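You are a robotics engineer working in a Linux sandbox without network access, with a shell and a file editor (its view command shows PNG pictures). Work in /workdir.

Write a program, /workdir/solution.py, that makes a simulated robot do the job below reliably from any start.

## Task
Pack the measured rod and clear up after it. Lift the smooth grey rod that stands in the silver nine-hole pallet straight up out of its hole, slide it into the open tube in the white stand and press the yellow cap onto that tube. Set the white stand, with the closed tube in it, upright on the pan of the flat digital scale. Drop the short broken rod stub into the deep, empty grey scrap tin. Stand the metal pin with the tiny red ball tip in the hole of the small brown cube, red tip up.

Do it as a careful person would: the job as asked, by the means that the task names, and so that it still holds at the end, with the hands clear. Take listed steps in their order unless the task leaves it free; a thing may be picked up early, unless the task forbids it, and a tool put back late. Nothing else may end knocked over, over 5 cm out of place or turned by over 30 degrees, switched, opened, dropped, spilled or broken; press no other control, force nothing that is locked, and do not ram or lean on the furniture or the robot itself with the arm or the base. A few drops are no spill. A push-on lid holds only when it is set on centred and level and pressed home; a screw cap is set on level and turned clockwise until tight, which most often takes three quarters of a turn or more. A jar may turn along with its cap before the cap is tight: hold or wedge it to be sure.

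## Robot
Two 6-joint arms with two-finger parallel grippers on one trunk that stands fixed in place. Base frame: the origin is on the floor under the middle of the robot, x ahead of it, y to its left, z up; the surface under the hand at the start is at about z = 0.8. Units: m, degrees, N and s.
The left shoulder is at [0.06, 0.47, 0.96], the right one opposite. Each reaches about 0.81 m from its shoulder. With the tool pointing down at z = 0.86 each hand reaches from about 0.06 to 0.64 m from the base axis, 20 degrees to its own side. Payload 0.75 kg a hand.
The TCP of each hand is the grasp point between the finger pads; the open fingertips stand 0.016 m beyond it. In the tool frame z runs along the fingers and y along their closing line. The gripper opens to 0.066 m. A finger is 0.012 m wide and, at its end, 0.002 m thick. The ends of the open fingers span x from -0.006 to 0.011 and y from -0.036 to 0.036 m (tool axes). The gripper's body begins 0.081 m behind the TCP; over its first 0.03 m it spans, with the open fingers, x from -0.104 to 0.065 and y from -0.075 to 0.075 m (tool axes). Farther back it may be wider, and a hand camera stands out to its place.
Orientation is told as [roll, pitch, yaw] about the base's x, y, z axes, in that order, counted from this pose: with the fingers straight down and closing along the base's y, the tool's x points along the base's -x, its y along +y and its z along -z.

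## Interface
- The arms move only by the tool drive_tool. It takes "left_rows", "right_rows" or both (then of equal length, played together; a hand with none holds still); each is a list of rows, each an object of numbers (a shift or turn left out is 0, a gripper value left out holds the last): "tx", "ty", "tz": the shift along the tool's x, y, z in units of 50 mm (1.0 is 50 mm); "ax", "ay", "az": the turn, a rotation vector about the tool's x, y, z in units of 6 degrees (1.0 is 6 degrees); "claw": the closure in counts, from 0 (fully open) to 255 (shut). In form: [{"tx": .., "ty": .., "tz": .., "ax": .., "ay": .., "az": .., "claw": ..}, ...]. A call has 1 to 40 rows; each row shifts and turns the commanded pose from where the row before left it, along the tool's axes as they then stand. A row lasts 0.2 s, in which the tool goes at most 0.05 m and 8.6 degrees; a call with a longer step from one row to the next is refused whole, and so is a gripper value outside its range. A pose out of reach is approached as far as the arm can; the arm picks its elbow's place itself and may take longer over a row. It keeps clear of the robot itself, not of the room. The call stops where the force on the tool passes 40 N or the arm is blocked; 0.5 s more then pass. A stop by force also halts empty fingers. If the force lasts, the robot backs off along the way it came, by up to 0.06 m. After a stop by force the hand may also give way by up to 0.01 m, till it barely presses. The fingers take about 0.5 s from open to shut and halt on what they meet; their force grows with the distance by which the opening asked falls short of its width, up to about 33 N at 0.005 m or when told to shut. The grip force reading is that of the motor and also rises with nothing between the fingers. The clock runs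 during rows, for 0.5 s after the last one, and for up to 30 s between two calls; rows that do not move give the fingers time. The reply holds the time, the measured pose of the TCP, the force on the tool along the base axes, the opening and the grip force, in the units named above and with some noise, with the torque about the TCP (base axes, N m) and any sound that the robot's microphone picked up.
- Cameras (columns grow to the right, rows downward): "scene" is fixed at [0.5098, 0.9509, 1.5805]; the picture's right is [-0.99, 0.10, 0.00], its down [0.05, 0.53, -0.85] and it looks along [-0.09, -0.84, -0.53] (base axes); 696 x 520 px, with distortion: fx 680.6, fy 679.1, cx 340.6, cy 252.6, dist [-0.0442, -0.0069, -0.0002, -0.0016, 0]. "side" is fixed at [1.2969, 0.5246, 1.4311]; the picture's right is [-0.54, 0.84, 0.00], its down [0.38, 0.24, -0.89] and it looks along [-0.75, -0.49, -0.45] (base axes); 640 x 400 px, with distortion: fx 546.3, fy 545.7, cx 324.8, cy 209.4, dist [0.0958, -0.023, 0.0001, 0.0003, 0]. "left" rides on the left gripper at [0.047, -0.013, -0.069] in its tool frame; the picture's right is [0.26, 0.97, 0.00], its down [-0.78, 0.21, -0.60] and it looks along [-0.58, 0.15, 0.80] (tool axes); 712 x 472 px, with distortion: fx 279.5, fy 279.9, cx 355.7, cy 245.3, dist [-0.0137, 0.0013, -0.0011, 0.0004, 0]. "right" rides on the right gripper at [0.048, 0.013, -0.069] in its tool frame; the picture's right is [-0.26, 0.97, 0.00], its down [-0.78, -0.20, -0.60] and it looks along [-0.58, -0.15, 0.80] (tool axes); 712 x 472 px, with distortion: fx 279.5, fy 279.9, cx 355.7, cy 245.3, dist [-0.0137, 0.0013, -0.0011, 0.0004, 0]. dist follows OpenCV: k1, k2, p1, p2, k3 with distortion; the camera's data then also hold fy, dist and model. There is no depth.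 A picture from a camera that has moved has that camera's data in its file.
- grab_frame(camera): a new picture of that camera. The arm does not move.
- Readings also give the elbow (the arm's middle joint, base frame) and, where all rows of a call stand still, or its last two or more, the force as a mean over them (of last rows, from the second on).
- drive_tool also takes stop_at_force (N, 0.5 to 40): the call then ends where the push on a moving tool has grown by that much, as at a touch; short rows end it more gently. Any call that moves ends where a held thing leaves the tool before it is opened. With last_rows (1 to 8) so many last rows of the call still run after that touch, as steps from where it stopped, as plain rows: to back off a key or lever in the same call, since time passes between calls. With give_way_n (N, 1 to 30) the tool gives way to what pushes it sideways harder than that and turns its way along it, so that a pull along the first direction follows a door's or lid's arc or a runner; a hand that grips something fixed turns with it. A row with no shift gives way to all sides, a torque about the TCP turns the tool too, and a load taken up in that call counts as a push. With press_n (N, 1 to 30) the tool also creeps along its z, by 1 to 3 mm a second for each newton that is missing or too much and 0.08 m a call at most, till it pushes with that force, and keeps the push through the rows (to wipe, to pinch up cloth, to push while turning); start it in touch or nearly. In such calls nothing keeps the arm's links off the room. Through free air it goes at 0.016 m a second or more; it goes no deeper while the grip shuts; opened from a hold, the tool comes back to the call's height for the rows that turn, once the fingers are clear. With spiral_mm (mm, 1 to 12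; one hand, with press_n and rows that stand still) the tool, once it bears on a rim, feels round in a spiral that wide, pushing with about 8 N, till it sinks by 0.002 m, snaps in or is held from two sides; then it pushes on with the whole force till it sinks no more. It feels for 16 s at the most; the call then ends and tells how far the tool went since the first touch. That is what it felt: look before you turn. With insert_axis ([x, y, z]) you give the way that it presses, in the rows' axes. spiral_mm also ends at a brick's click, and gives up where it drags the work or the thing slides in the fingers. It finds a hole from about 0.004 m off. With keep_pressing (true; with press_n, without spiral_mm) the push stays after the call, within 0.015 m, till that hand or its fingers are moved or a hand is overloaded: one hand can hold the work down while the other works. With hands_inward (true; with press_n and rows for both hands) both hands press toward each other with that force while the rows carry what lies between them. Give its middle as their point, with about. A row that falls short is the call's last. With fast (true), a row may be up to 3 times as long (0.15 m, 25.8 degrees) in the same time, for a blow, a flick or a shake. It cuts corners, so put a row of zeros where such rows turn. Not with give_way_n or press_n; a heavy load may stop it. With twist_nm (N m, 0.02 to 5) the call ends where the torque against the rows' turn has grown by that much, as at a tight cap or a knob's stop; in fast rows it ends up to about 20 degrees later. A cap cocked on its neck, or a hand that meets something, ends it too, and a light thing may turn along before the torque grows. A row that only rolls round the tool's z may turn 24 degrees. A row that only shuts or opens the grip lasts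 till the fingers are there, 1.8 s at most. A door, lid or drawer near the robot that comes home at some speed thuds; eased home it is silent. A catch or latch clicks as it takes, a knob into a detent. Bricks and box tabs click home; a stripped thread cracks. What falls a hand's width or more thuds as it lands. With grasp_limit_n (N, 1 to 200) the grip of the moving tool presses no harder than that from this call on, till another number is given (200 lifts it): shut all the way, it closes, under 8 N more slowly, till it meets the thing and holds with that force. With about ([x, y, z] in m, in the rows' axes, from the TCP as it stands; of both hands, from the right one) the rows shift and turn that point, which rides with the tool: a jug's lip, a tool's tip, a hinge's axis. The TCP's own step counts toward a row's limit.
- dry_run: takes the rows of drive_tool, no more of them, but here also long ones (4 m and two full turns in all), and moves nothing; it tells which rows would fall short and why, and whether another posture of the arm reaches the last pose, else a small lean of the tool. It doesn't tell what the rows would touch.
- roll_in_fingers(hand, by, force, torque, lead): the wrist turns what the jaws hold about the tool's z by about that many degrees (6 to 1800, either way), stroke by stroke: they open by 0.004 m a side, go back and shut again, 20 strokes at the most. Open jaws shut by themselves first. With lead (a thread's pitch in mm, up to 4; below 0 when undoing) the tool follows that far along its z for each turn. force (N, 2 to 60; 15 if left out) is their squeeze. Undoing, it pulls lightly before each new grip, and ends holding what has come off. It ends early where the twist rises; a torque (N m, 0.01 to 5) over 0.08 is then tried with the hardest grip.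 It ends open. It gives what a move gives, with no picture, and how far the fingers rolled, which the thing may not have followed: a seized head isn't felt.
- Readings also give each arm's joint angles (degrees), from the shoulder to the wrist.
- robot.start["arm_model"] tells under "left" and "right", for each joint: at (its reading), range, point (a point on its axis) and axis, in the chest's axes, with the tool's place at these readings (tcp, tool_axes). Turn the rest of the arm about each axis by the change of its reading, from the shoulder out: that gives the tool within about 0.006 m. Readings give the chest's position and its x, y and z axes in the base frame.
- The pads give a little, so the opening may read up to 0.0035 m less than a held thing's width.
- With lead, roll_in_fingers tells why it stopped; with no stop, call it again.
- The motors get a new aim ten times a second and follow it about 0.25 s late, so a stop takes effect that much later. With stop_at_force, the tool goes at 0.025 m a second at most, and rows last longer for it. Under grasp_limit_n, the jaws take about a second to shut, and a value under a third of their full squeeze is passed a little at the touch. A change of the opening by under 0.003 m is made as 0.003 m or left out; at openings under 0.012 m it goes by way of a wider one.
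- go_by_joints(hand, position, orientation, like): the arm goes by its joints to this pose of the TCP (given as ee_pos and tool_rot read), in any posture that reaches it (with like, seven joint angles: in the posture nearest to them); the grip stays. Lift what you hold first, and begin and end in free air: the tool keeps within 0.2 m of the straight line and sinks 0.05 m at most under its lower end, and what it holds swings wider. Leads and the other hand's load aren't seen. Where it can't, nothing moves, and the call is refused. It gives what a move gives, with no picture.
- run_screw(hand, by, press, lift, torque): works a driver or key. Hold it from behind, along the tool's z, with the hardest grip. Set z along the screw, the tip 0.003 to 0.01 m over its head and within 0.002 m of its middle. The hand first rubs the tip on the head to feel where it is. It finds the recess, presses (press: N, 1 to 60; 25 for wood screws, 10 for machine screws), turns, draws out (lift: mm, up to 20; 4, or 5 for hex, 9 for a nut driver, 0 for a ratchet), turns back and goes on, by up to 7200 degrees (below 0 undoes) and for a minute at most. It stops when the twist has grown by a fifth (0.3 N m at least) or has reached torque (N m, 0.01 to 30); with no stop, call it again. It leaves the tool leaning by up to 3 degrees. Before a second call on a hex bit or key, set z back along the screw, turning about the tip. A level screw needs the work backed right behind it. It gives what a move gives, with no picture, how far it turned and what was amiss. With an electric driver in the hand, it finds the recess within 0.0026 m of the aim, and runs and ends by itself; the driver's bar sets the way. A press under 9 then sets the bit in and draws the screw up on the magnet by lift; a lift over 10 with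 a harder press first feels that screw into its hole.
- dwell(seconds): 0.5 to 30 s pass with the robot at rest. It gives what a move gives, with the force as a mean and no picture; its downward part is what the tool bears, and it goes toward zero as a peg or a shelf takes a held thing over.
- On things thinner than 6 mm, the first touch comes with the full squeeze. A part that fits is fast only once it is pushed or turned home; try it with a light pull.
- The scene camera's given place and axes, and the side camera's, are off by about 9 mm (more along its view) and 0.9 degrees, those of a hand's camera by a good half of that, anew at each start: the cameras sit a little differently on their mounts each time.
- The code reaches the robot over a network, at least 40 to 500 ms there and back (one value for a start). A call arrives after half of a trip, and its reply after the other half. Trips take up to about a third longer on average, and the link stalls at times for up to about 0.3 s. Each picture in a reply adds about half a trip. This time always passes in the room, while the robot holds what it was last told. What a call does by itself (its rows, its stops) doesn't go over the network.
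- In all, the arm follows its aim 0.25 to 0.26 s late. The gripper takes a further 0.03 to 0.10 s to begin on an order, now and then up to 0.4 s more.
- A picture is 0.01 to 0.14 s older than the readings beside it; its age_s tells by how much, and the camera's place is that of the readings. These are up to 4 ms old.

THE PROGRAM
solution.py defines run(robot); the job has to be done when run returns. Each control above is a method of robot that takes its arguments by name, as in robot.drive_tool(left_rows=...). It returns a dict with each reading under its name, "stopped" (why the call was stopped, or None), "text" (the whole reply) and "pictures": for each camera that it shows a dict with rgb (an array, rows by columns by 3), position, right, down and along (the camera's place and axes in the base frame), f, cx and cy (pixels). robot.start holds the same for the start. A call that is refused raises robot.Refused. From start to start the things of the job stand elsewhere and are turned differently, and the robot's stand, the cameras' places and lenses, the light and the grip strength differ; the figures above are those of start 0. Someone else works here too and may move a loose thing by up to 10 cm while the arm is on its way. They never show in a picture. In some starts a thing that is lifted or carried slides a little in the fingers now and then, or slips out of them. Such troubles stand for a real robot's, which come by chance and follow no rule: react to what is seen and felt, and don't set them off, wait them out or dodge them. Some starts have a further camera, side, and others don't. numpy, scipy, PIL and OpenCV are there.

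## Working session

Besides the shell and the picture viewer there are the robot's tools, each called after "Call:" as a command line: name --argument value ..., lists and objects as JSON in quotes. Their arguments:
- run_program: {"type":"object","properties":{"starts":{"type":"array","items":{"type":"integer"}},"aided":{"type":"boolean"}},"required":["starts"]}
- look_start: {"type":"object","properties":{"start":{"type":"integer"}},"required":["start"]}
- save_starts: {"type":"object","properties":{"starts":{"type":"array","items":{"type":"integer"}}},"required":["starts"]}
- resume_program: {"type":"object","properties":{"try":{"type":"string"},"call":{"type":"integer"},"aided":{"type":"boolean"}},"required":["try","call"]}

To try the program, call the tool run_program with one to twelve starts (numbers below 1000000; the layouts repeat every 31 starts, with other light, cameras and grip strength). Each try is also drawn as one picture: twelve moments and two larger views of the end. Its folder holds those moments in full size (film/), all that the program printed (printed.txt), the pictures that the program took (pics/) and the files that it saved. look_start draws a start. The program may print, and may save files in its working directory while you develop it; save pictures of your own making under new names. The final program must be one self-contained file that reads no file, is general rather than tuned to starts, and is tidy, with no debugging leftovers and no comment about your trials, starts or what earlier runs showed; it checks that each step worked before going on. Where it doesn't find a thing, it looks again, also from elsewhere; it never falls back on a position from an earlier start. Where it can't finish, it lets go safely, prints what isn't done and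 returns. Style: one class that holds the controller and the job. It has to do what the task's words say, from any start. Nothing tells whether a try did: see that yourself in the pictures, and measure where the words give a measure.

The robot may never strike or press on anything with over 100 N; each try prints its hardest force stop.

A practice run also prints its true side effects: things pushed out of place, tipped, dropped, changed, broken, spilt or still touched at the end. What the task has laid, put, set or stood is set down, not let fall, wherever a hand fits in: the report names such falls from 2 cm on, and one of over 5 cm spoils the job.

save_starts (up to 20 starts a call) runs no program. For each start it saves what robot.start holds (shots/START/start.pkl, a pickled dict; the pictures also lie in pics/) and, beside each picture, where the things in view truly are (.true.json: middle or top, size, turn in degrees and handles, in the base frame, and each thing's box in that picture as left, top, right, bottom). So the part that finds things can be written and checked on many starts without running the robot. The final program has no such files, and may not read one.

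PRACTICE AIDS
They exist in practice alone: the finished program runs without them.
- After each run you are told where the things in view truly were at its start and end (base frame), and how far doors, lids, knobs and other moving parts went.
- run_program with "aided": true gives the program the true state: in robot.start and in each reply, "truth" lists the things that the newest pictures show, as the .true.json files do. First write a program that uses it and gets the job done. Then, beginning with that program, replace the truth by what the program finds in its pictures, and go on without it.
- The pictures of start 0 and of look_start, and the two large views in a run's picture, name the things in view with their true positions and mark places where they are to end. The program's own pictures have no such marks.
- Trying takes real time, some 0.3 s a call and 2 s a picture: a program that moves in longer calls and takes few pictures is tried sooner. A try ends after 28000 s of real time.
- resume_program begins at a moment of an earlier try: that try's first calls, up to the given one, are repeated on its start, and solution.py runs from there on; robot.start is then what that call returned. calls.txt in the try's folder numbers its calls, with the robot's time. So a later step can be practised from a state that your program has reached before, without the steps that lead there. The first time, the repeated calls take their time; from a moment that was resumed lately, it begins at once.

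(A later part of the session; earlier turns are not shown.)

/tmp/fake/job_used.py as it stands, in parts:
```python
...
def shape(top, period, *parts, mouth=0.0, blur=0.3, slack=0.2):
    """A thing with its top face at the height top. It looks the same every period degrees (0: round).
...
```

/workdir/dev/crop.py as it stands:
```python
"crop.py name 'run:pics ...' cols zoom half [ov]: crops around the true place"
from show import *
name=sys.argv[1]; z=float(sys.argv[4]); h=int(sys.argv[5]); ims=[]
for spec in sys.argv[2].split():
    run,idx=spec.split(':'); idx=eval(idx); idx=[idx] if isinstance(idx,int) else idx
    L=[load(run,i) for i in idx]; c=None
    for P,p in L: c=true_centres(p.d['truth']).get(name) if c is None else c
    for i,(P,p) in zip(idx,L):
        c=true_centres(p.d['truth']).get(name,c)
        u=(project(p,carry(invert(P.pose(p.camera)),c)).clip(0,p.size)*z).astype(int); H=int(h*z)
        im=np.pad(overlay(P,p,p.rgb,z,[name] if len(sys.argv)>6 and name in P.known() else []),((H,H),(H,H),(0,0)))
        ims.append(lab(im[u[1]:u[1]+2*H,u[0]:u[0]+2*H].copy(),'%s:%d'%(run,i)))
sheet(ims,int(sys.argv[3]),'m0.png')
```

Call:
run_program --starts '[21,23,25,26,28,29,30,32]' --aided true

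```text
start 21: the program ran to its end; ended at 1484 s after 601 calls; force stops 0; side effects: none; picture: runs/023_start21/film.png
truly, at the start (base frame, m): carbide rod blank middle [0.519, -0.363, 0.894], turned -180.0 degrees; yellow cap packing tube top [0.55, -0.237, 0.809], turned -180.0 degrees; packing tube middle [0.55, -0.237, 0.85], turned -180.0 degrees; tube stand middle [0.55, -0.237, 0.82], turned -180.0 degrees; flat digital scale pan top [0.588, -0.087, 0.818], turned -90.0 degrees; broken rod stub middle [0.389, -0.003, 0.815], turned 41.0 degrees; carbide scrap tin middle [0.477, 0.081, 0.838], turned 86.0 degrees; ruby tipped master pin middle [0.455, -0.367, 0.869], turned -180.0 degrees; master pin stand bore top [0.37, -0.287, 0.808], turned -180.0 degrees; oil felt tin middle [0.38, 0.193, 0.808], turned -180.0 degrees; master pin stand middle [0.37, -0.287, 0.82], turned -180.0 degrees; flat digital scale tare button middle [0.484, -0.142, 0.819], slid to -0.0 (shut 0.0, open 0.002); tube cap middle [0.42, -0.217, 0.814], turned -180.0 degrees; aluminium rod pallet middle [0.482, -0.405, 0.833], turned -180.0 degrees; flat digital scale middle [0.57, -0.087, 0.809], turned -90.0 degrees; felt oiling block middle [0.39, 0.313, 0.812], turned -165.0 degrees
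truly, at the end (base frame, m): carbide rod blank middle [0.579, -0.097, 0.878], turned -170.0 degrees; yellow cap packing tube top [0.579, -0.097, 0.827], turned -158.0 degrees; packing tube middle [0.579, -0.097, 0.868], turned -158.0 degrees; tube stand middle [0.579, -0.098, 0.838], turned -165.0 degrees; flat digital scale pan top [0.588, -0.087, 0.818], turned -90.0 degrees; broken rod stub middle [0.341, 0.03, 0.806], turned 74.0 degrees; carbide scrap tin middle [0.477, 0.081, 0.838], turned 86.0 degrees; ruby tipped master pin middle [0.399, -0.34, 0.805], turned 178.0 degrees; master pin stand bore top [0.366, -0.283, 0.808], turned 176.0 degrees; rubber stamp middle [0.4, 0.5, 0.839], turned -100.0 degrees; aluminium rod pallet middle [0.482, -0.405, 0.833], turned 180.0 degrees; master pin stand middle [0.366, -0.283, 0.82], turned 176.0 degrees; felt oiling block middle [0.39, 0.313, 0.812], turned -165.0 degrees; ink pad lid middle [0.415, 0.627, 0.803], turned to 180.0 degrees (shut 0.0, open 180.0); oil felt tin middle [0.38, 0.193, 0.808], turned -180.0 degrees; bench brush middle [0.617, 0.447, 0.822], turned -160.0 degrees
truly, parts that move: flat digital scale tare button slides from 0 (shut) to 2 (open) mm: -0 at the start, -0 to -0 on the way, -0 at the end; ink pad lid turns from 0 (shut) to 180 (open) degrees: 180 at the start, 180 to 180 on the way, 180 at the end; machine hatch door slides from 0 (shut) to 370 (open) mm: 0 at the start, 0 to 0 on the way, 0 at the end
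Not done: the stub h
Not done: the pin ha

start 23: the program ran to its end; ended at 1901 s after 744 calls; force stops 0; side effects: none; picture: runs/023_start23/film.png
truly, at the start (base frame, m): carbide rod blank middle [0.569, -0.345, 0.894], turned -180.0 degrees; yellow cap packing tube top [0.6, -0.218, 0.809], turned -180.0 degrees; packing tube middle [0.6, -0.218, 0.85], turned -180.0 degrees; tube stand middle [0.6, -0.218, 0.82], turned -180.0 degrees; flat digital scale pan top [0.638, -0.068, 0.818], turned -90.0 degrees; broken rod stub middle [0.481, -0.091, 0.815], turned 59.0 degrees; carbide scrap tin middle [0.47, 0.093, 0.838], turned 42.0 degrees; ruby tipped master pin middle [0.505, -0.349, 0.869], turned -180.0 degrees; master pin stand bore top [0.42, -0.268, 0.808], turned -180.0 degrees; master pin stand middle [0.42, -0.268, 0.82], turned -180.0 degrees; tube cap middle [0.47, -0.198, 0.814], turned -180.0 degrees; aluminium rod pallet middle [0.532, -0.387, 0.833], turned -180.0 degrees; flat digital scale tare button middle [0.534, -0.123, 0.819], slid to -0.0 (shut 0.0, open 0.002); oil felt tin middle [0.43, 0.212, 0.808], turned -180.0 degrees; flat digital scale middle [0.62, -0.068, 0.809], turned -90.0 degrees; felt oiling block middle [0.44, 0.332, 0.812], turned -165.0 degrees
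truly, at the end (base frame, m): carbide rod blank middle [0.625, -0.124, 0.878], turned -163.0 degrees; yellow cap packing tube top [0.624, -0.124, 0.827], turned -151.0 degrees; packing tube middle [0.624, -0.124, 0.868], turned -151.0 degrees; tube stand middle [0.624, -0.124, 0.838], turned -174.0 degrees; flat digital scale pan top [0.638, -0.068, 0.818], turned -90.0 degrees; broken rod stub middle [0.47, -0.019, 0.806], turned 68.0 degrees; carbide scrap tin middle [0.47, 0.093, 0.838], turned 42.0 degrees; ruby tipped master pin middle [0.421, -0.27, 0.852], turned -132.0 degrees; master pin stand bore top [0.421, -0.27, 0.808], turned 179.0 degrees; felt oiling block middle [0.44, 0.332, 0.812], turned -165.0 degrees; master pin stand middle [0.421, -0.27, 0.82], turned 179.0 degrees; aluminium rod pallet middle [0.532, -0.387, 0.833], turned 180.0 degrees; oil felt tin middle [0.43, 0.212, 0.808], turned -180.0 degrees; machine hatch door middle [0.44, -0.645, 1.366], slid to 0.0 (shut 0.0, open 0.37); measuring spindle middle [0.4, -0.82, 1.124], turned to 0.0 degrees (shut 0.0, open 360.0); bench brush middle [0.667, 0.497, 0.822], turned -160.0 degrees
truly, parts that move: flat digital scale tare button slides from 0 (shut) to 2 (open) mm: -0 at the start, -0 to -0 on the way, -0 at the end; machine hatch door slides from 0 (shut) to 370 (open) mm: 0 at the start, 0 to 0 on the way, 0 at the end; ink pad lid turns from 0 (shut) to 180 (open) degrees: 180 at the start, 180 to 180 on the way, 180 at the end; measuring spindle turns from 0 (shut) to 360 (open) degrees: 0 at the start, 0 to 0 on the way, 0 at the end; measure start button slides from 0 (shut) to 3 (open) mm: -0 at the start, -0 to -0 on the way, -0 at the end
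Not done: the rod ha
Not done: the cap ha
Not done: the stand 
Not done: the stub h

start 25: the program ran to its end; ended at 1287 s after 555 calls; force stops 0; side effects: none; picture: runs/023_start25/film.png
truly, at the start (base frame, m): carbide rod blank middle [0.469, -0.201, 0.894], turned -180.0 degrees; yellow cap packing tube top [0.5, -0.075, 0.809], turned -180.0 degrees; packing tube middle [0.5, -0.075, 0.85], turned -180.0 degrees; tube stand middle [0.5, -0.075, 0.82], turned -180.0 degrees; flat digital scale pan top [0.538, 0.075, 0.818], turned -90.0 degrees; broken rod stub middle [0.348, 0.113, 0.815], turned -156.0 degrees; carbide scrap tin middle [0.348, 0.243, 0.838], turned -161.0 degrees; ruby tipped master pin middle [0.405, -0.205, 0.869], turned -180.0 degrees; master pin stand bore top [0.32, -0.125, 0.808], turned -180.0 degrees; master pin stand middle [0.32, -0.125, 0.82], turned -180.0 degrees; aluminium rod pallet middle [0.432, -0.243, 0.833], turned -180.0 degrees; tube cap middle [0.37, -0.055, 0.814], turned -180.0 degrees; flat digital scale tare button middle [0.434, 0.02, 0.819], slid to -0.0 (shut 0.0, open 0.002); flat digital scale middle [0.52, 0.075, 0.809], turned -90.0 degrees; oil felt tin middle [0.33, 0.355, 0.808], turned -180.0 degrees
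truly, at the end (base frame, m): carbide rod blank middle [0.528, 0.056, 0.878], turned -111.0 degrees; yellow cap packing tube top [0.528, 0.055, 0.827], turned -108.0 degrees; packing tube middle [0.528, 0.055, 0.868], turned -108.0 degrees; tube stand middle [0.528, 0.056, 0.838], turned -120.0 degrees; flat digital scale pan top [0.538, 0.075, 0.818], turned -90.0 degrees; broken rod stub middle [0.333, 0.13, 0.806], turned -139.0 degrees; carbide scrap tin middle [0.348, 0.243, 0.838], turned -161.0 degrees; ruby tipped master pin middle [0.318, -0.124, 0.852], turned -151.0 degrees; master pin stand bore top [0.318, -0.124, 0.808], turned 179.0 degrees; felt oiling block middle [0.34, 0.475, 0.812], turned -165.0 degrees; oil felt tin middle [0.33, 0.355, 0.808], turned -180.0 degrees; rubber stamp middle [0.35, 0.55, 0.839], turned -100.0 degrees; aluminium rod pallet middle [0.432, -0.243, 0.833], turned 180.0 degrees; bench brush middle [0.567, 0.497, 0.822], turned -160.0 degrees; machine hatch door middle [0.34, -0.645, 1.366], slid to 0.0 (shut 0.0, open 0.37); ink pad lid middle [0.365, 0.677, 0.803], turned to 180.0 degrees (shut 0.0, open 180.0)
truly, parts that move: flat digital scale tare button slides from 0 (shut) to 2 (open) mm: -0 at the start, -0 to -0 on the way, -0 at the end; ink pad lid turns from 0 (shut) to 180 (open) degrees: 180 at the start, 180 to 180 on the way, 180 at the end; machine hatch door slides from 0 (shut) to 370 (open) mm: 0 at the start, 0 to 0 on the way, 0 at the end; station power selector turns from 0 (shut) to 60 (open) degrees: 60 at the start, 60 to 60 on the way, 60 at the end
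Not done: the stub h

start 26: the program ran to its end; ended at 1498 s after 633 calls; force stops 0; side effects: none; picture: runs/023_start26/film.png
truly, at the start (base frame, m): carbide rod blank middle [0.569, -0.34, 0.894], turned 180.0 degrees; yellow cap packing tube top [0.6, -0.214, 0.809], turned 180.0 degrees; packing tube middle [0.6, -0.214, 0.85], turned 180.0 degrees; tube stand middle [0.6, -0.214, 0.82], turned 180.0 degrees; flat digital scale pan top [0.638, -0.064, 0.818], turned -90.0 degrees; broken rod stub middle [0.422, 0.042, 0.815], turned 81.0 degrees; carbide scrap tin middle [0.489, 0.102, 0.838], turned -81.0 degrees; ruby tipped master pin middle [0.505, -0.345, 0.869], turned 180.0 degrees; master pin stand bore top [0.42, -0.264, 0.808], turned 180.0 degrees; master pin stand middle [0.42, -0.264, 0.82], turned 180.0 degrees; tube cap middle [0.47, -0.194, 0.814], turned 180.0 degrees; oil felt tin middle [0.43, 0.216, 0.808], turned 180.0 degrees; aluminium rod pallet middle [0.532, -0.382, 0.833], turned 180.0 degrees; flat digital scale tare button middle [0.534, -0.119, 0.819], slid to -0.0 (shut 0.0, open 0.002); felt oiling block middle [0.44, 0.336, 0.812], turned -165.0 degrees; flat digital scale middle [0.62, -0.064, 0.809], turned -90.0 degrees
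truly, at the end (base frame, m): carbide rod blank middle [0.631, -0.073, 0.878], turned 177.0 degrees; yellow cap packing tube top [0.631, -0.073, 0.827], turned 174.0 degrees; packing tube middle [0.631, -0.073, 0.868], turned 174.0 degrees; tube stand middle [0.63, -0.074, 0.838], turned -164.0 degrees; flat digital scale pan top [0.638, -0.064, 0.818], turned -90.0 degrees; broken rod stub middle [0.423, 0.039, 0.806], turned 48.0 degrees; carbide scrap tin middle [0.489, 0.102, 0.838], turned -81.0 degrees; ruby tipped master pin middle [0.42, -0.268, 0.852], turned -14.0 degrees; master pin stand bore top [0.419, -0.267, 0.808], turned 179.0 degrees; felt oiling block middle [0.44, 0.336, 0.812], turned -165.0 degrees; master pin stand middle [0.419, -0.267, 0.82], turned 179.0 degrees; aluminium rod pallet middle [0.532, -0.382, 0.833], turned 180.0 degrees; oil felt tin middle [0.43, 0.216, 0.808], turned 180.0 degrees; machine hatch door middle [0.44, -0.646, 1.366], slid to 0.0 (shut 0.0, open 0.37); measuring spindle middle [0.4, -0.82, 1.124], turned to 0.0 degrees (shut 0.0, open 360.0)
truly, parts that move: flat digital scale tare button slides from 0 (shut) to 2 (open) mm: -0 at the start, -0 to -0 on the way, -0 at the end; machine hatch door slides from 0 (shut) to 370 (open) mm: 0 at the start, 0 to 0 on the way, 0 at the end; ink pad lid turns from 0 (shut) to 180 (open) degrees: 180 at the start, 180 to 180 on the way, 180 at the end; measuring spindle turns from 0 (shut) to 360 (open) degrees: 0 at the start, 0 to 0 on the way, 0 at the end; station power selector turns from 0 (shut) to 60 (open) degrees: 60 at the start, 60 to 60 on the way, 60 at the end
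Not done: the stub h

start 28: the program ran to its end; ended at 595 s after 344 calls; force stops 0; side effects: none; picture: runs/023_start28/film.png
truly, at the start (base frame, m): carbide rod blank middle [0.519, -0.415, 0.894], turned 180.0 degrees; yellow cap packing tube top [0.55, -0.288, 0.809], turned 180.0 degrees; packing tube middle [0.55, -0.288, 0.85], turned 180.0 degrees; tube stand middle [0.55, -0.288, 0.82], turned 180.0 degrees; flat digital scale pan top [0.588, -0.138, 0.818], turned -90.0 degrees; broken rod stub middle [0.423, -0.092, 0.815], turned -36.0 degrees; carbide scrap tin middle [0.375, 0.003, 0.838], turned -151.0 degrees; ruby tipped master pin middle [0.455, -0.42, 0.869], turned 180.0 degrees; master pin stand bore top [0.37, -0.338, 0.808], turned 180.0 degrees; rubber stamp middle [0.4, 0.55, 0.839], turned -100.0 degrees; master pin stand middle [0.37, -0.338, 0.82], turned 180.0 degrees; aluminium rod pallet middle [0.482, -0.457, 0.833], turned 180.0 degrees; tube cap middle [0.42, -0.268, 0.814], turned 180.0 degrees; bench brush middle [0.617, 0.497, 0.822], turned -160.0 degrees; felt oiling block middle [0.39, 0.262, 0.812], turned -165.0 degrees; ink pad lid middle [0.415, 0.677, 0.803], turned to 180.0 degrees (shut 0.0, open 180.0)
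truly, at the end (base frame, m): carbide rod blank middle [0.58, -0.137, 0.878], turned 141.0 degrees; yellow cap packing tube top [0.58, -0.137, 0.827], turned -165.0 degrees; packing tube middle [0.58, -0.137, 0.868], turned -165.0 degrees; tube stand middle [0.58, -0.138, 0.838], turned -180.0 degrees; flat digital scale pan top [0.588, -0.138, 0.818], turned -90.0 degrees; broken rod stub middle [0.376, 0.021, 0.81], turned 2.0 degrees; carbide scrap tin middle [0.375, 0.005, 0.838], turned -151.0 degrees; ruby tipped master pin middle [0.371, -0.339, 0.852], turned 3.0 degrees; master pin stand bore top [0.371, -0.339, 0.808], turned 180.0 degrees; master pin stand middle [0.371, -0.339, 0.82], turned 180.0 degrees; rubber stamp middle [0.4, 0.55, 0.839], turned -100.0 degrees; aluminium rod pallet middle [0.482, -0.457, 0.833], turned 180.0 degrees; felt oiling block middle [0.39, 0.262, 0.812], turned -165.0 degrees; machine hatch door middle [0.39, -0.646, 1.366], slid to 0.0 (shut 0.0, open 0.37); measuring spindle middle [0.35, -0.82, 1.124], turned to 0.0 degrees (shut 0.0, open 360.0); flat digital scale tare button middle [0.484, -0.193, 0.819], slid to -0.0 (shut 0.0, open 0.002)
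truly, parts that move: ink pad lid turns from 0 (shut) to 180 (open) degrees: 180 at the start, 180 to 180 on the way, 180 at the end; machine hatch door slides from 0 (shut) to 370 (open) mm: 0 at the start, 0 to 0 on the way, 0 at the end; flat digital scale tare button slides from 0 (shut) to 2 (open) mm: -0 at the start, -0 to -0 on the way, -0 at the end; measuring spindle turns from 0 (shut) to 360 (open) degrees: 0 at the start, 0 to 0 on the way, 0 at the end

start 29: the program did not end by itself; ended at 295 s after 91 calls; force stops 0; side effects: none; picture: runs/023_start29/film.png
truly, at the start (base frame, m): carbide rod blank middle [0.469, -0.278, 0.894], turned -180.0 degrees; yellow cap packing tube top [0.5, -0.152, 0.809], turned -180.0 degrees; packing tube middle [0.5, -0.152, 0.85], turned -180.0 degrees; tube stand middle [0.5, -0.152, 0.82], turned -180.0 degrees; flat digital scale pan top [0.538, -0.002, 0.818], turned -90.0 degrees; broken rod stub middle [0.33, -0.084, 0.815], turned 144.0 degrees; carbide scrap tin middle [0.327, 0.073, 0.838], turned -103.0 degrees; ruby tipped master pin middle [0.405, -0.282, 0.869], turned -180.0 degrees; master pin stand bore top [0.32, -0.202, 0.808], turned -180.0 degrees; aluminium rod pallet middle [0.432, -0.32, 0.833], turned -180.0 degrees; flat digital scale tare button middle [0.434, -0.057, 0.819], slid to -0.0 (shut 0.0, open 0.002); tube cap middle [0.37, -0.132, 0.814], turned -180.0 degrees; master pin stand middle [0.32, -0.202, 0.82], turned -180.0 degrees; oil felt tin middle [0.33, 0.278, 0.808], turned -180.0 degrees; flat digital scale middle [0.52, -0.002, 0.809], turned -90.0 degrees; machine hatch door middle [0.34, -0.695, 1.366], slid to 0.0 (shut 0.0,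 open 0.37)
truly, at the end (base frame, m): carbide rod blank middle [0.424, -0.278, 0.874], turned -122.0 degrees; yellow cap packing tube top [0.5, -0.152, 0.809], turned -180.0 degrees; packing tube middle [0.5, -0.152, 0.85], turned -180.0 degrees; tube stand middle [0.5, -0.152, 0.82], turned -180.0 degrees; flat digital scale pan top [0.538, -0.002, 0.818], turned -90.0 degrees; broken rod stub middle [0.33, -0.084, 0.815], turned 144.0 degrees; carbide scrap tin middle [0.327, 0.073, 0.838], turned -103.0 degrees; ruby tipped master pin middle [0.389, -0.282, 0.869], turned 0.0 degrees; master pin stand bore top [0.32, -0.202, 0.808], turned -180.0 degrees; aluminium rod pallet middle [0.432, -0.32, 0.833], turned 180.0 degrees; felt oiling block middle [0.34, 0.398, 0.812], turned -165.0 degrees; oil felt tin middle [0.33, 0.278, 0.808], turned -180.0 degrees; spare key middle [0.7, -0.764, 0.864], turned to 0.0 degrees (shut 0.0, open 360.0); log-in key middle [0.703, -0.787, 0.888], turned to 90.0 degrees (shut 0.0, open 90.0); master pin stand middle [0.32, -0.202, 0.82], turned -180.0 degrees; machine emergency stop middle [0.724, -0.824, 1.05], slid to 0.0 (shut 0.0, open 0.006)
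truly, parts that move: flat digital scale tare button slides from 0 (shut) to 2 (open) mm: -0 at the start, -0 to -0 on the way, -0 at the end; machine hatch door slides from 0 (shut) to 370 (open) mm: 0 at the start, 0 to 0 on the way, 0 at the end; ink pad lid turns from 0 (shut) to 180 (open) degrees: 180 at the start, 180 to 180 on the way, 180 at the end; measuring spindle turns from 0 (shut) to 360 (open) degrees: 0 at the start, 0 to 0 on the way, 0 at the end; spare key turns from 0 (shut) to 360 (open) degrees: 0 at the start, 0 to 0 on the way, 0 at the end; log-in key turns from 0 (shut) to 90 (open) degrees: 90 at the start, 90 to 90 on the way, 90 at the end; machine emergency stop slides from 0 (shut) to 6 (open) mm: 0 at the start, 0 to 0 on the way, 0 at the end

start 30: the program ran to its end; ended at 1010 s after 543 calls; force stops 0; side effects: none; picture: runs/023_start30/film.png
truly, at the start (base frame, m): carbide rod blank middle [0.518, -0.276, 0.894], turned -180.0 degrees; yellow cap packing tube top [0.549, -0.15, 0.809], turned -180.0 degrees; packing tube middle [0.549, -0.15, 0.85], turned -180.0 degrees; tube stand middle [0.549, -0.15, 0.82], turned -180.0 degrees; flat digital scale pan top [0.587, 0.0, 0.818], turned -90.0 degrees; broken rod stub middle [0.356, 0.019, 0.815], turned 113.0 degrees; carbide scrap tin middle [0.338, 0.138, 0.838], turned -75.0 degrees; ruby tipped master pin middle [0.454, -0.28, 0.869], turned -180.0 degrees; master pin stand bore top [0.369, -0.2, 0.808], turned -180.0 degrees; master pin stand middle [0.369, -0.2, 0.82], turned -180.0 degrees; aluminium rod pallet middle [0.481, -0.318, 0.833], turned -180.0 degrees; tube cap middle [0.419, -0.13, 0.814], turned -180.0 degrees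; flat digital scale tare button middle [0.483, -0.055, 0.819], slid to -0.0 (shut 0.0, open 0.002); oil felt tin middle [0.379, 0.28, 0.808], turned -180.0 degrees; flat digital scale middle [0.569, 0.0, 0.809], turned -90.0 degrees; felt oiling block middle [0.389, 0.4, 0.812], turned -165.0 degrees
truly, at the end (base frame, m): carbide rod blank middle [0.578, -0.008, 0.878], turned -7.0 degrees; yellow cap packing tube top [0.578, -0.009, 0.827], turned -131.0 degrees; packing tube middle [0.578, -0.009, 0.868], turned -131.0 degrees; tube stand middle [0.579, -0.01, 0.838], turned -151.0 degrees; flat digital scale pan top [0.587, 0.0, 0.818], turned -90.0 degrees; broken rod stub middle [0.332, 0.157, 0.81], turned 15.0 degrees; carbide scrap tin middle [0.338, 0.138, 0.838], turned -75.0 degrees; ruby tipped master pin middle [0.364, -0.201, 0.852], turned 15.0 degrees; master pin stand bore top [0.365, -0.201, 0.808], turned -177.0 degrees; felt oiling block middle [0.389, 0.4, 0.812], turned -165.0 degrees; rubber stamp middle [0.35, 0.55, 0.839], turned -100.0 degrees; oil felt tin middle [0.379, 0.28, 0.808], turned -180.0 degrees; aluminium rod pallet middle [0.479, -0.318, 0.833], turned 179.0 degrees; bench brush middle [0.567, 0.497, 0.822], turned -160.0 degrees; master pin stand middle [0.365, -0.201, 0.82], turned -177.0 degrees; machine hatch door middle [0.34, -0.645, 1.366], slid to 0.0 (shut 0.0, open 0.37)
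truly, parts that move: flat digital scale tare button slides from 0 (shut) to 2 (open) mm: -0 at the start, -0 to -0 on the way, -0 at the end; machine hatch door slides from 0 (shut) to 370 (open) mm: 0 at the start, 0 to 0 on the way, 0 at the end; ink pad lid turns from 0 (shut) to 180 (open) degrees: 180 at the start, 180 to 180 on the way, 180 at the end; spare key turns from 0 (shut) to 360 (open) degrees: 0 at the start, 0 to 0 on the way, 0 at the end; log-in key turns from 0 (shut) to 90 (open) degrees: 90 at the start, 90 to 90 on the way, 90 at the end

start 32: the program ran to its end; ended at 1335 s after 807 calls; force stops 3, the hardest at 40 N; side effects: none; picture: runs/023_start32/film.png
truly, at the start (base frame, m): carbide rod blank middle [0.519, -0.372, 0.894], turned -180.0 degrees; yellow cap packing tube top [0.55, -0.246, 0.809], turned -180.0 degrees; packing tube middle [0.55, -0.246, 0.85], turned -180.0 degrees; tube stand middle [0.55, -0.246, 0.82], turned -180.0 degrees; flat digital scale pan top [0.588, -0.096, 0.818], turned -90.0 degrees; broken rod stub middle [0.399, -0.08, 0.815], turned -129.0 degrees; carbide scrap tin middle [0.386, 0.009, 0.838], turned -11.0 degrees; ruby tipped master pin middle [0.455, -0.376, 0.869], turned -180.0 degrees; master pin stand bore top [0.37, -0.296, 0.808], turned -180.0 degrees; rubber stamp middle [0.4, 0.55, 0.839], turned -100.0 degrees; master pin stand middle [0.37, -0.296, 0.82], turned -180.0 degrees; tube cap middle [0.42, -0.226, 0.814], turned -180.0 degrees; felt oiling block middle [0.39, 0.304, 0.812], turned -165.0 degrees; bench brush middle [0.617, 0.497, 0.822], turned -160.0 degrees; aluminium rod pallet middle [0.482, -0.414, 0.833], turned -180.0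 degrees; flat digital scale tare button middle [0.484, -0.151, 0.819], slid to -0.0 (shut 0.0, open 0.002)
truly, at the end (base frame, m): carbide rod blank middle [0.644, -0.213, 0.86], turned 148.0 degrees; yellow cap packing tube top [0.645, -0.213, 0.809], turned 155.0 degrees; packing tube middle [0.645, -0.213, 0.85], turned 155.0 degrees; tube stand middle [0.645, -0.212, 0.82], turned 178.0 degrees; flat digital scale pan top [0.588, -0.096, 0.818], turned -90.0 degrees; broken rod stub middle [0.388, 0.017, 0.819], turned -106.0 degrees; carbide scrap tin middle [0.386, 0.009, 0.838], turned -11.0 degrees; ruby tipped master pin middle [0.372, -0.299, 0.852], turned 1.0 degrees; master pin stand bore top [0.371, -0.298, 0.808], turned -180.0 degrees; aluminium rod pallet middle [0.482, -0.414, 0.833], turned -180.0 degrees; rubber stamp middle [0.4, 0.55, 0.839], turned -100.0 degrees; master pin stand middle [0.371, -0.298, 0.82], turned -180.0 degrees; felt oiling block middle [0.39, 0.304, 0.812], turned -165.0 degrees; oil felt tin middle [0.38, 0.184, 0.808], turned -180.0 degrees; machine hatch door middle [0.39, -0.645, 1.366], slid to 0.0 (shut 0.0, open 0.37); tube cap middle [0.492, -0.265, 0.812], turned -88.0 degrees
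truly, parts that move: flat digital scale tare button slides from 0 (shut) to 2 (open) mm: -0 at the start, -0 to -0 on the way, -0 at the end; ink pad lid turns from 0 (shut) to 180 (open) degrees: 180 at the start, 180 to 180 on the way, 180 at the end; machine hatch door slides from 0 (shut) to 370 (open) mm: 0 at the start, 0 to 0 on the way, 0 at the end; chuck jaw slides from 0 (shut) to 3 (open) mm: -0 at the start, -0 to -0 on the way, -0 at the end
Not done: the cap ha
Not done: the stand
```

```bash
cd /workdir/dev; ./trials 023; for d in ../runs/023_*; do grep RESULT $d/log.txt | cut -c12- | sed "s/$/ ${d##*start}/"; done | sort -s -k1,1 | cut -d' ' -f1,2,5-
```

```text
start21:  rod@93:-+ cap@326:+ [388 the stub slipped out of the fingers.] [436 the stub was not found.] [511 the pin slipped out of the fingers.] [564 no hand can take the pin.] [580 the stub was not found.] [582 no hand can take the pin.]
start23:  rod@83:+ cap@297:+ [326 the stand slipped out of the fingers.] [406 the stand was not found.] [499 the stub slipped out of the fingers.] [544 the stub was not found.] [621 the pin slipped out of the fingers.] [687 the pin had to be set down anew for a better grip.] pin@735:+ [743 the stand was not found.] [743 the stub was not found.]
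start25:  rod@82:+ cap@304:+ [371 the stub slipped out of the fingers.] [416 the stub was not found.] [486 the pin slipped out of the fingers.] pin@544:+ [554 the stub was not found.]
start26:  rod@83:+ cap@309:+ [369 the stub slipped out of the fingers.] [421 the stub was not found.] [494 the pin slipped out of the fingers.] pin@565:- [588 the pin is not where it was.]+ [632 the stub was not found.]
start28:  [67 the rod slipped out of the fingers.] rod@118:+ [148 the cap slipped out of the fingers.] cap@212:+ pin@333:+
start29:  [63 the rod slipped out of the fingers.]
start30:  [66 the rod slipped out of the fingers.] rod@146:--+ [200 the rod stuck in the tube.]++ [327 the cap slipped out of the fingers.] cap@393:-+ pin@531:+
start32:  rod@81:+ [112 the cap slipped out of the fingers.] [175 the tube is not where it was.] cap@213:- [321 the cap is not where it was.]+ pin@590:+ cap@731:+ [796 the cap had to be set down anew for a better grip.] [798 no hand can take the cap.]
 C s-0.2) 0.9,0.4(-9/2 s-0.5) 2.4,-2.3(-8/2 s-0.2) 3.4,-4.6(0/2 s-0.1) 21
 C s0.2) 1.9,0.7(-9/3 s0.4) 3.2,-2.1(-9/2 s0.4) 3.2,-4.5(-0/2 s0.2) 21
 C s0.0) 1.6,0.7(-9/1 s0.1) 4.2,-0.8(-9/4 s0.5) 5.1,-0.2(-1/4 s1.1) 23
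 C s1.0) 2.6,1.6(-9/2 s0.5) 4.2,1.4(-9/3 s0.2) 4.4,-4.9(-0/3 s0.0) 23
 C s-0.3) 0.9,0.2(-9/1 s0.1) 4.5,-0.8(-9/3 s0.2) 5.1,-0.3(-1/4 s0.8) 25
 C s0.0) 1.1,-0.9(-9/1 s0.0) 3.1,-1.9(-9/2 s0.1) 4.2,-4.8(-0/3 s-0.6) 25
 C s-0.8) 1.4,-0.2(-9/1 s-0.3) 5.6,-0.0(-10/4 s0.1) 5.7,-0.5(-1/4 s0.9) 26
 C s0.1) 1.0,-1.3(-9/1 s-0.7) 3.8,-1.4(-9/3 s-0.8) 5.0,-0.7(-0/3 s0.1) 26
 E s-0.2) 1.6,-0.7(-11/1 s0.3) 3.5,-2.0(-12/3 s-0.8) 4.0,-3.7(0/3 s0.3) 21
 E s-0.4) 1.0,0.0(-11/1 s0.2) 3.4,-1.6(-12/2 s0.4) 2.9,-4.7(0/2 s-1.3) 21
 E s-0.2) 1.2,-0.5(-12/1 s-0.5) 4.5,-1.0(-12/3 s-0.1) 5.4,-1.0(-1/4 s1.1) 23
 E s0.6) 1.1,-0.1(-12/2 s0.4) 3.0,-2.4(-12/2 s0.1) 2.8,-5.2(0/1 s-0.1) 23
 E s-0.6) 1.0,-0.6(-12/1 s0.5) 4.5,-0.7(-12/3 s0.8) 4.4,0.2(-1/3 s0.1) 25
 E s0.9) 0.7,-1.6(-12/1 s-0.4) 3.0,-2.4(-12/2 s-0.2) 4.2,-4.0(0/3 s-0.7) 25
 E s0.1) 1.1,-0.3(-12/1 s-0.2) 5.2,-0.9(-13/4 s0.9) 5.7,-0.2(-0/4 s0.3) 26
 E s0.5) 1.7,-1.7(-12/0 s-0.3) 4.2,-1.9(-12/2 s-0.2) 3.4,-5.8(1/1 s0.4) 26
 G s-0.3) 2.0,0.2(-16/2 s0.1) 1.6,-1.5(-9/1 s-0.6) 3.0,-2.7(-9/2 s-0.5) 4.8,-4.1(-0/3 s-0.3) 21
 G s0.6) 1.1,0.3(-16/1 s-0.1) 1.9,-3.6(-9/0 s-0.0) 2.4,-3.9(-8/1 s-0.0) 4.5,-4.4(-0/3 s-0.3) 21
 G s0.3) 1.4,-0.9(-16/1 s-0.2) 2.8,-1.1(-9/2 s-0.1) 4.8,-1.5(-9/4 s0.2) 4.0,-4.8(-0/3 s-0.9) 23
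 G s-1.2) 2.7,0.1(-16/1 s-0.2) 2.2,-1.8(-9/1 s-0.7) 3.4,-2.8(-9/2 s-0.4) 3.7,-4.1(0/2 s-0.6) 23
 G s0.1) 1.8,-0.8(-16/1 s0.7) 2.3,-0.4(-9/1 s0.3) 5.2,-0.6(-9/4 s0.6) 5.3,-4.6(-1/4 s0.5) 25
 G s0.3) 1.9,0.1(-16/1 s0.4) 2.3,-2.9(-9/1 s-0.6) 3.3,-3.2(-9/2 s-0.2) 4.6,-4.8(-0/2 s-0.0) 25
 G s0.0) 1.1,-1.1(-16/0 s-0.3) 3.3,-0.5(-9/2 s-0.9) 6.1,-0.8(-9/4 s0.1) 5.9,-0.7(-1/4 s-0.4) 26
 G s0.1) 1.0,-0.8(-16/0 s-0.2) 3.0,-3.4(-9/1 s-1.1) 4.1,-3.6(-9/1 s-1.6) 4.7,-4.6(-0/2 s0.6) 26
```

```bash
cd /workdir/dev; cat ../runs/023_start29/printed.txt | tail -5; W=150 ./lg 23_29 60 95 "^ *[0-9]* *\. " | tail -28; free -m; cat /sys/fs/cgroup/memory.max /sys/fs/cgroup/memory.events 2>/dev/null; df -h /workdir | tail -1
```

```text
71 > is_scenery rod
71 < is_scenery True 
71 < find False cpu 4.2
73 PIC 26 r pallet 0.90 scale 1.00 stand 1.00 cube 1.00 tin 0.83 cap 0.83 tube 0.73 pin 0.10 stub 0.93 
75 PIC 27 r pallet 0.85 scale 1.00 stand 1.00 tube 0.92 pin 0.14 
77 PIC 28 r pallet 0.73 pin 0.02 
77 > find rod
77 > is_scenery rod
77 < is_scenery True 
77 > is_scenery rod
77 < is_scenery True 
77 > is_scenery rod
77 < is_scenery True 
77 > is_scenery rod
77 < is_scenery True 
77 < find False cpu 6.3
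81 PIC 29 l scale 1.00 stand 1.00 cube 0.87 tin 0.97 cap 0.73 stub 0.93 
85 PIC 30 r pallet 0.78 pin 0.06 
87 PIC 31 r pallet 0.87 scale 0.92 stand 1.00 cube 0.89 tin 0.81 cap 0.96 tube 0.69 pin 0.10 stub 0.87 
90 PIC 32 r pallet 0.80 scale 1.00 stand 0.99 cube 0.90 tin 0.66 cap 0.79 tube 0.78 pin 0.19 
90 > find rod
90 > is_scenery rod
90 < is_scenery True 
90 > is_scenery rod
90 < is_scenery True 
90 > is_scenery rod
90 < is_scenery True 
90 < find False cpu 8.7
               total        used        free      shared  buff/cache   available
Mem:            3984         355        3134          13         725        3629
Swap:              0           0           0
/dev/vda        252G  7.2G   74G   9% /
```

```bash
cd /workdir/dev; dmesg 2>/dev/null | grep -i "killed process" | tail -2 | cut -c1-160; ./py crop.py rod "23_29:22,23,24,25" 4 1.7 80; cp m0.png /tmp/a.png; ./py crop.py stub "23_21:70,71 23_25:68,69" 4 5.44 25; cp m0.png /tmp/b.png;  ./py crop.py stub "23_26:68,69,70,71" 4 5.44 25; python3 -c "
import cv2,numpy as np
I=[cv2.imread(f) for f in('/tmp/a.png','/tmp/b.png','m0.png')]; w=min(i.shape[1] for i in I); cv2.imwrite('m0.png',np.vstack([i[:,:w] for i in I]))"; for n in 21 23 25 26; do grep -A6 -m1 "SETBACK the stub slipped" ../runs/023_start$n/log.txt | grep -m1 PIC | cut -c1-30; done
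```

```text
391   PIC 59 l scale 0.99 cube
502   PIC 112 r pallet 1.00 sc
374   PIC 56 r scale 1.00 stan
372   PIC 56 l scale 1.00 cube
```

View /workdir/dev/m0.png

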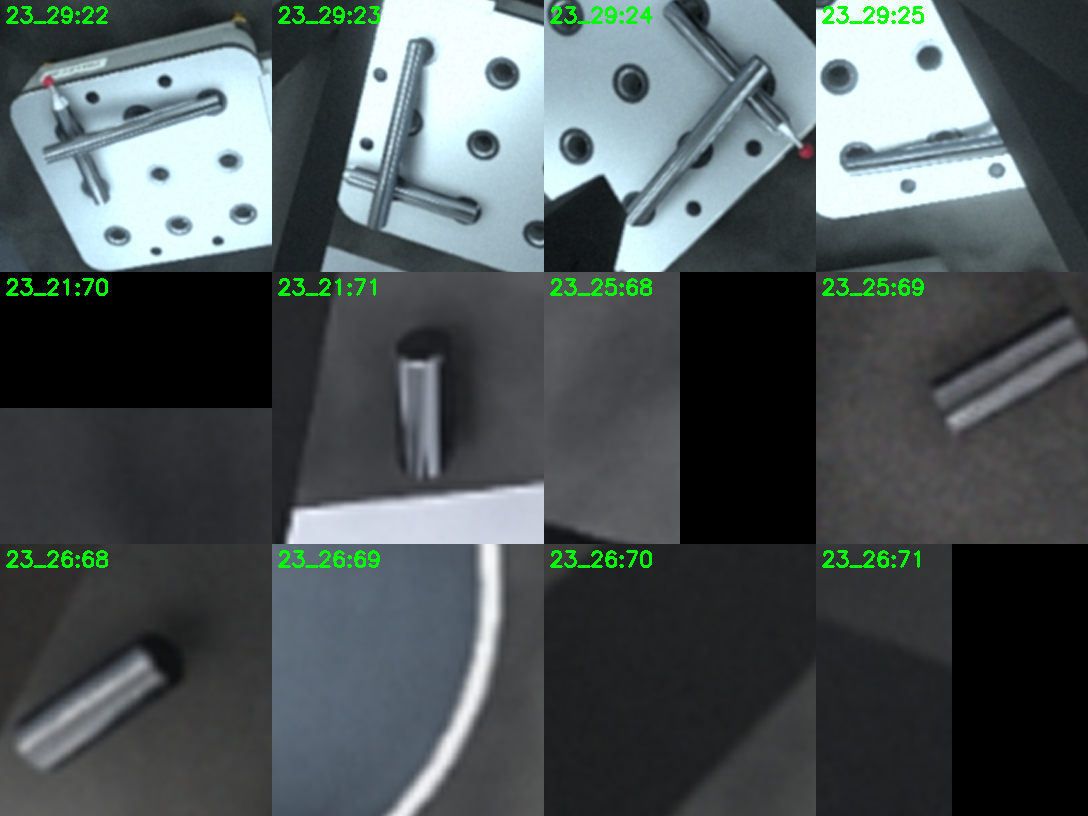

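```bash
cd /workdir/dev; W=150 ./lg 23_23 322 350 | cut -c1-150| head -36; ./py crop.py stand "23_23:54,55,56,57" 4 1.2 110
```

```text
322 . r 4 [573.5 -222.8 33.6] lag [7.5 4.8 31.6] gap 39.8 Fz -14 miss [3.4 -1.0 6.8] rot [-0.7 -1.7 0.4] 
323 . r 3 [575.5 -221.0 38.1] lag [7.3 3.7 32.3] gap 39.8 Fz -14 miss [0.9 -1.4 2.3] rot [-0.7 -1.8 0.5] 
324 . r 2 [575.8 -221.1 39.5] lag [7.7 3.4 32.8] gap 39.8 Fz -14 miss [0.6 -1.1 0.9] rot [-0.7 -1.8 0.5] 
324 < slide 0.9 
324 < pick right cpu 1.6
324 JOINTS pick stand [ 33 35 90 -45 27 70]
325 STOPPED stopped in row 9 (right hand): the held thing left the tool; the commanded pose is now the measured one
326 . r 0 [606.1 -125.9 82.2] lag [0.1 0.1 0.0] gap 60.5 Fz -1 
326 SETBACK the stand slipped out of the fingers.
326 > weigh_stand
326 > search stand
328 . r 43 [532.1 -153.8 196.9] lag [0.4 1.1 -4.4] gap 65.9 Fz 5 
329 PIC 50 r pallet 0.90 scale 1.00 stub 0.93 
331 . r 50 [577.7 -228.2 196.4] lag [1.2 -0.2 -10.6] gap 65.9 Fz 2 
332 PIC 51 r pallet 0.97 scale 0.98 cube 0.96 tin 0.78 pin 0.96 stub 0.94 
333 . r 9 [482.1 -96.0 196.5] lag [0.5 0.4 -11.2] gap 65.9 Fz 6 
334 PIC 52 r pallet 1.00 scale 1.00 cube 0.90 tin 0.53 pin 0.71 stub 0.81 
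335 . r 24 [287.8 -430.9 274.4] lag [2.1 0.2 -0.6] gap 65.9 Fz -3 
336 . l 31 [540.4 135.9 212.1] lag [1.3 -3.1 -2.7] gap 65.9 Fz -9 
337 PIC 53 l scale 0.73 tin 0.90 
337 > find stand
337 > is_scenery stand
337 < is_scenery False 
337 < find True 
338 . l 31 [286.5 432.0 271.2] lag [4.3 -2.2 -0.2] gap 65.9 Fz 1 
339 . r 20 [590.9 -179.1 160.5] lag [-1.1 1.5 -11.5] gap 65.9 Fz 6 
340 PIC 54 r scale 1.00 tin 0.86 cap 0.90 tube 1.00 stand 0.70 
342 . r 41 [579.5 -186.8 185.0] lag [-0.7 2.4 -10.6] gap 65.9 Fz 6 
343 PIC 55 r pallet 0.99 scale 0.99 cube 0.97 tin 0.73 cap 0.97 pin 0.86 stub 0.94 stand 0.50 
344 . r 20 [510.7 -127.3 197.7] lag [0.3 1.1 -11.3] gap 65.9 Fz 3 
345 PIC 56 r pallet 0.88 cap 0.86 tube 0.83 stand 0.78 
347 . r 41 [532.5 -297.4 197.2] lag [0.4 1.3 -11.5] gap 65.9 Fz 6 
348 PIC 57 r pallet 0.90 scale 0.94 cube 0.94 pin 0.79 
349 . r 14 [574.9 -362.4 193.0] lag [0.4 -2.0 -7.5] gap 65.9 Fz -0 
350 PIC 58 r pallet 0.94 scale 0.97 pin 0.61 stub 0.95 
```

View /workdir/dev/m0.png

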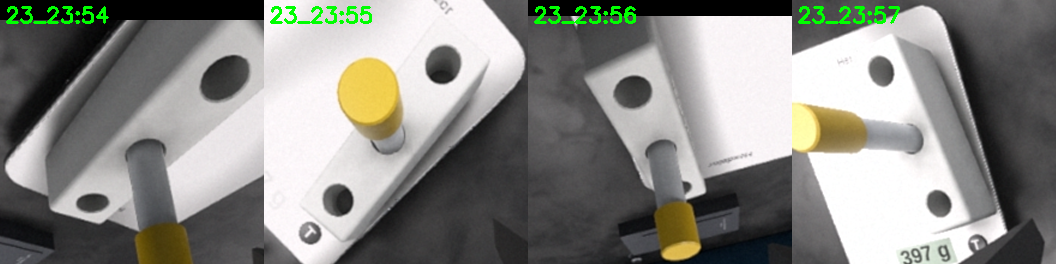

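```bash
cd /workdir/dev; grep -H "left the tool" ../runs/*/log.txt -A3 | grep "STOPPED\|SETBACK" | sed 's/..\/runs\///; s/\/log.txt//; s/  */ /g; s/: the held.*//' | cut -c1-100; W=130 ./lg 23_32 108 330 "^ *[0-9]* *\. \|slide\|steer\|PIC\|is_scen\|> plan\|> find" | cut -c1-130| head -90
```

```text
010_start13: 53 STOPPED stopped in row 5 (right hand)
016_start22:357 STOPPED stopped in row 8 (right hand)
017_start11:363 STOPPED stopped in row 6 (right hand)
017_start11-363 SETBACK the stand slipped out of the fingers
017_start22:477 STOPPED stopped in row 5 (right hand)
017_start22-477 SETBACK the stand slipped out of the fingers
019_start10:311 STOPPED stopped in row 5 (right hand)
019_start10-311 SETBACK the stand slipped out of the fingers
019_start10:347 STOPPED stopped in row 5 (right hand)
019_start10-347 SETBACK the stand slipped out of the fingers
019_start16: 59 STOPPED stopped in row 5 (right hand)
019_start16- 59 SETBACK the rod slipped out of the fingers
023_start21:545 STOPPED stopped in row 6 (right hand)
023_start21-546 SETBACK the pin slipped out of the fingers.
023_start23:325 STOPPED stopped in row 9 (right hand)
023_start23-326 SETBACK the stand slipped out of the fingers.
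108 DROP cap [415.4 -213.6 106.2]
109 NOTE heard thud
112 SETBACK the cap slipped out of the fingers.
112 > cap_tube
112 > search cap
120 < find True 
124 JOINTS plan cap r 9.7 h18 g48 rel50 roll-0 0s
124 > pick cap 5
143 < pick right cpu 1.6
143 JOINTS pick cap [ 51 27 114 -66 43 -64]
145 > enter right cap
175 SETBACK the tube is not where it was.
175 > cap_tube
177 > enter right cap
200 STOPPED stopped in row 5 (right hand): the force on the tool passed its limit at 40 N (the readings are from after the stop); 
209 STOPPED stopped in row 4 (right hand): the force on the tool passed its limit at 40 N (the readings are from after the stop); 
213 < enter False cpu 2.4
213 JOINTS enter cap [ 33 36 63 -25 75 82]
213 TRIAL cap False
213 > enter right cap
237 STOPPED stopped in row 3 (right hand): the force on the tool passed its limit at 40 N (the readings are from after the stop); 
247 SETBACK the tube is not where it was.
262 > release right cap 50
266 > cap_tube
266 JOINTS plan cap r 1.6 h18 g48 rel19 roll0 1s
266 > pick cap 5
281 < pick right 
281 JOINTS pick cap [ 38 32 92 13 65 -115]
283 > enter right cap
321 SETBACK the cap is not where it was.
321 > cap_tube
323 > enter right cap
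330 SETBACK the cap is not where it was.
330 > cap_tube
```

```bash
cd /workdir/dev; W=170 ./lg 23_32 112 146 "^ *[0-9]* *\. \|slide\|steer\|is_scen\|> plan\|> find" | grep PIC | sed 's/\(pallet\|scale\|stand\|cube\|tin\|tube\|rod\|pin\|stub\) [0-9.]*\(![0-9]*\)\? //g'; ./py crop.py cap "23_32:range(32,44)" 6 3 30; cp m0.png /tmp/a.png; for r in 28 30; do  grep -A40 "SETBACK the cap slipped" ../runs/023_start$r/log.txt | grep PIC | sed 's/\(pallet\|scale\|stand\|cube\|tin\|tube\|rod\|pin\|stub\) [0-9.]*\(![0-9]*\)\? //g' | tr -s ' ' | tr '\n' ';'; echo; done
```

```text
114 PIC 29 r 
116 PIC 30 r 
118 PIC 31 r 
120 PIC 32 r 
122 PIC 33 r cap 0.96 
124 PIC 34 r cap 0.80 
126 PIC 35 r cap 0.99 
131 PIC 36 r cap 1.00 
141 PIC 37 r cap 0.95 | cap in hand [16.6 -0.2 16.4] ax [52.0 -0.1]
145 PIC 38 r cap 0.67 | cap in hand [16.9 -0.0 15.8] ax [52.1 -0.1]
150 PIC 38 r ;153 PIC 39 r ;155 PIC 40 r ;157 PIC 41 r ;159 PIC 42 r cap 0.81 ;161 PIC 43 r cap 1.00 ;163 PIC 44 r cap 1.00 ;167 PIC 45 r cap 1.00 ;
330 PIC 58 r ;333 PIC 59 r ;336 PIC 60 r ;338 PIC 61 r ;340 PIC 62 r cap 0.82 ;342 PIC 63 r cap 0.71 ;344 PIC 64 r cap 0.93 ;349 PIC 65 r cap 0.99 ;354 PIC 66 r cap 0.88 | cap in hand [8.3 0.2 19.5] ax [24.7 -1.2];
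```

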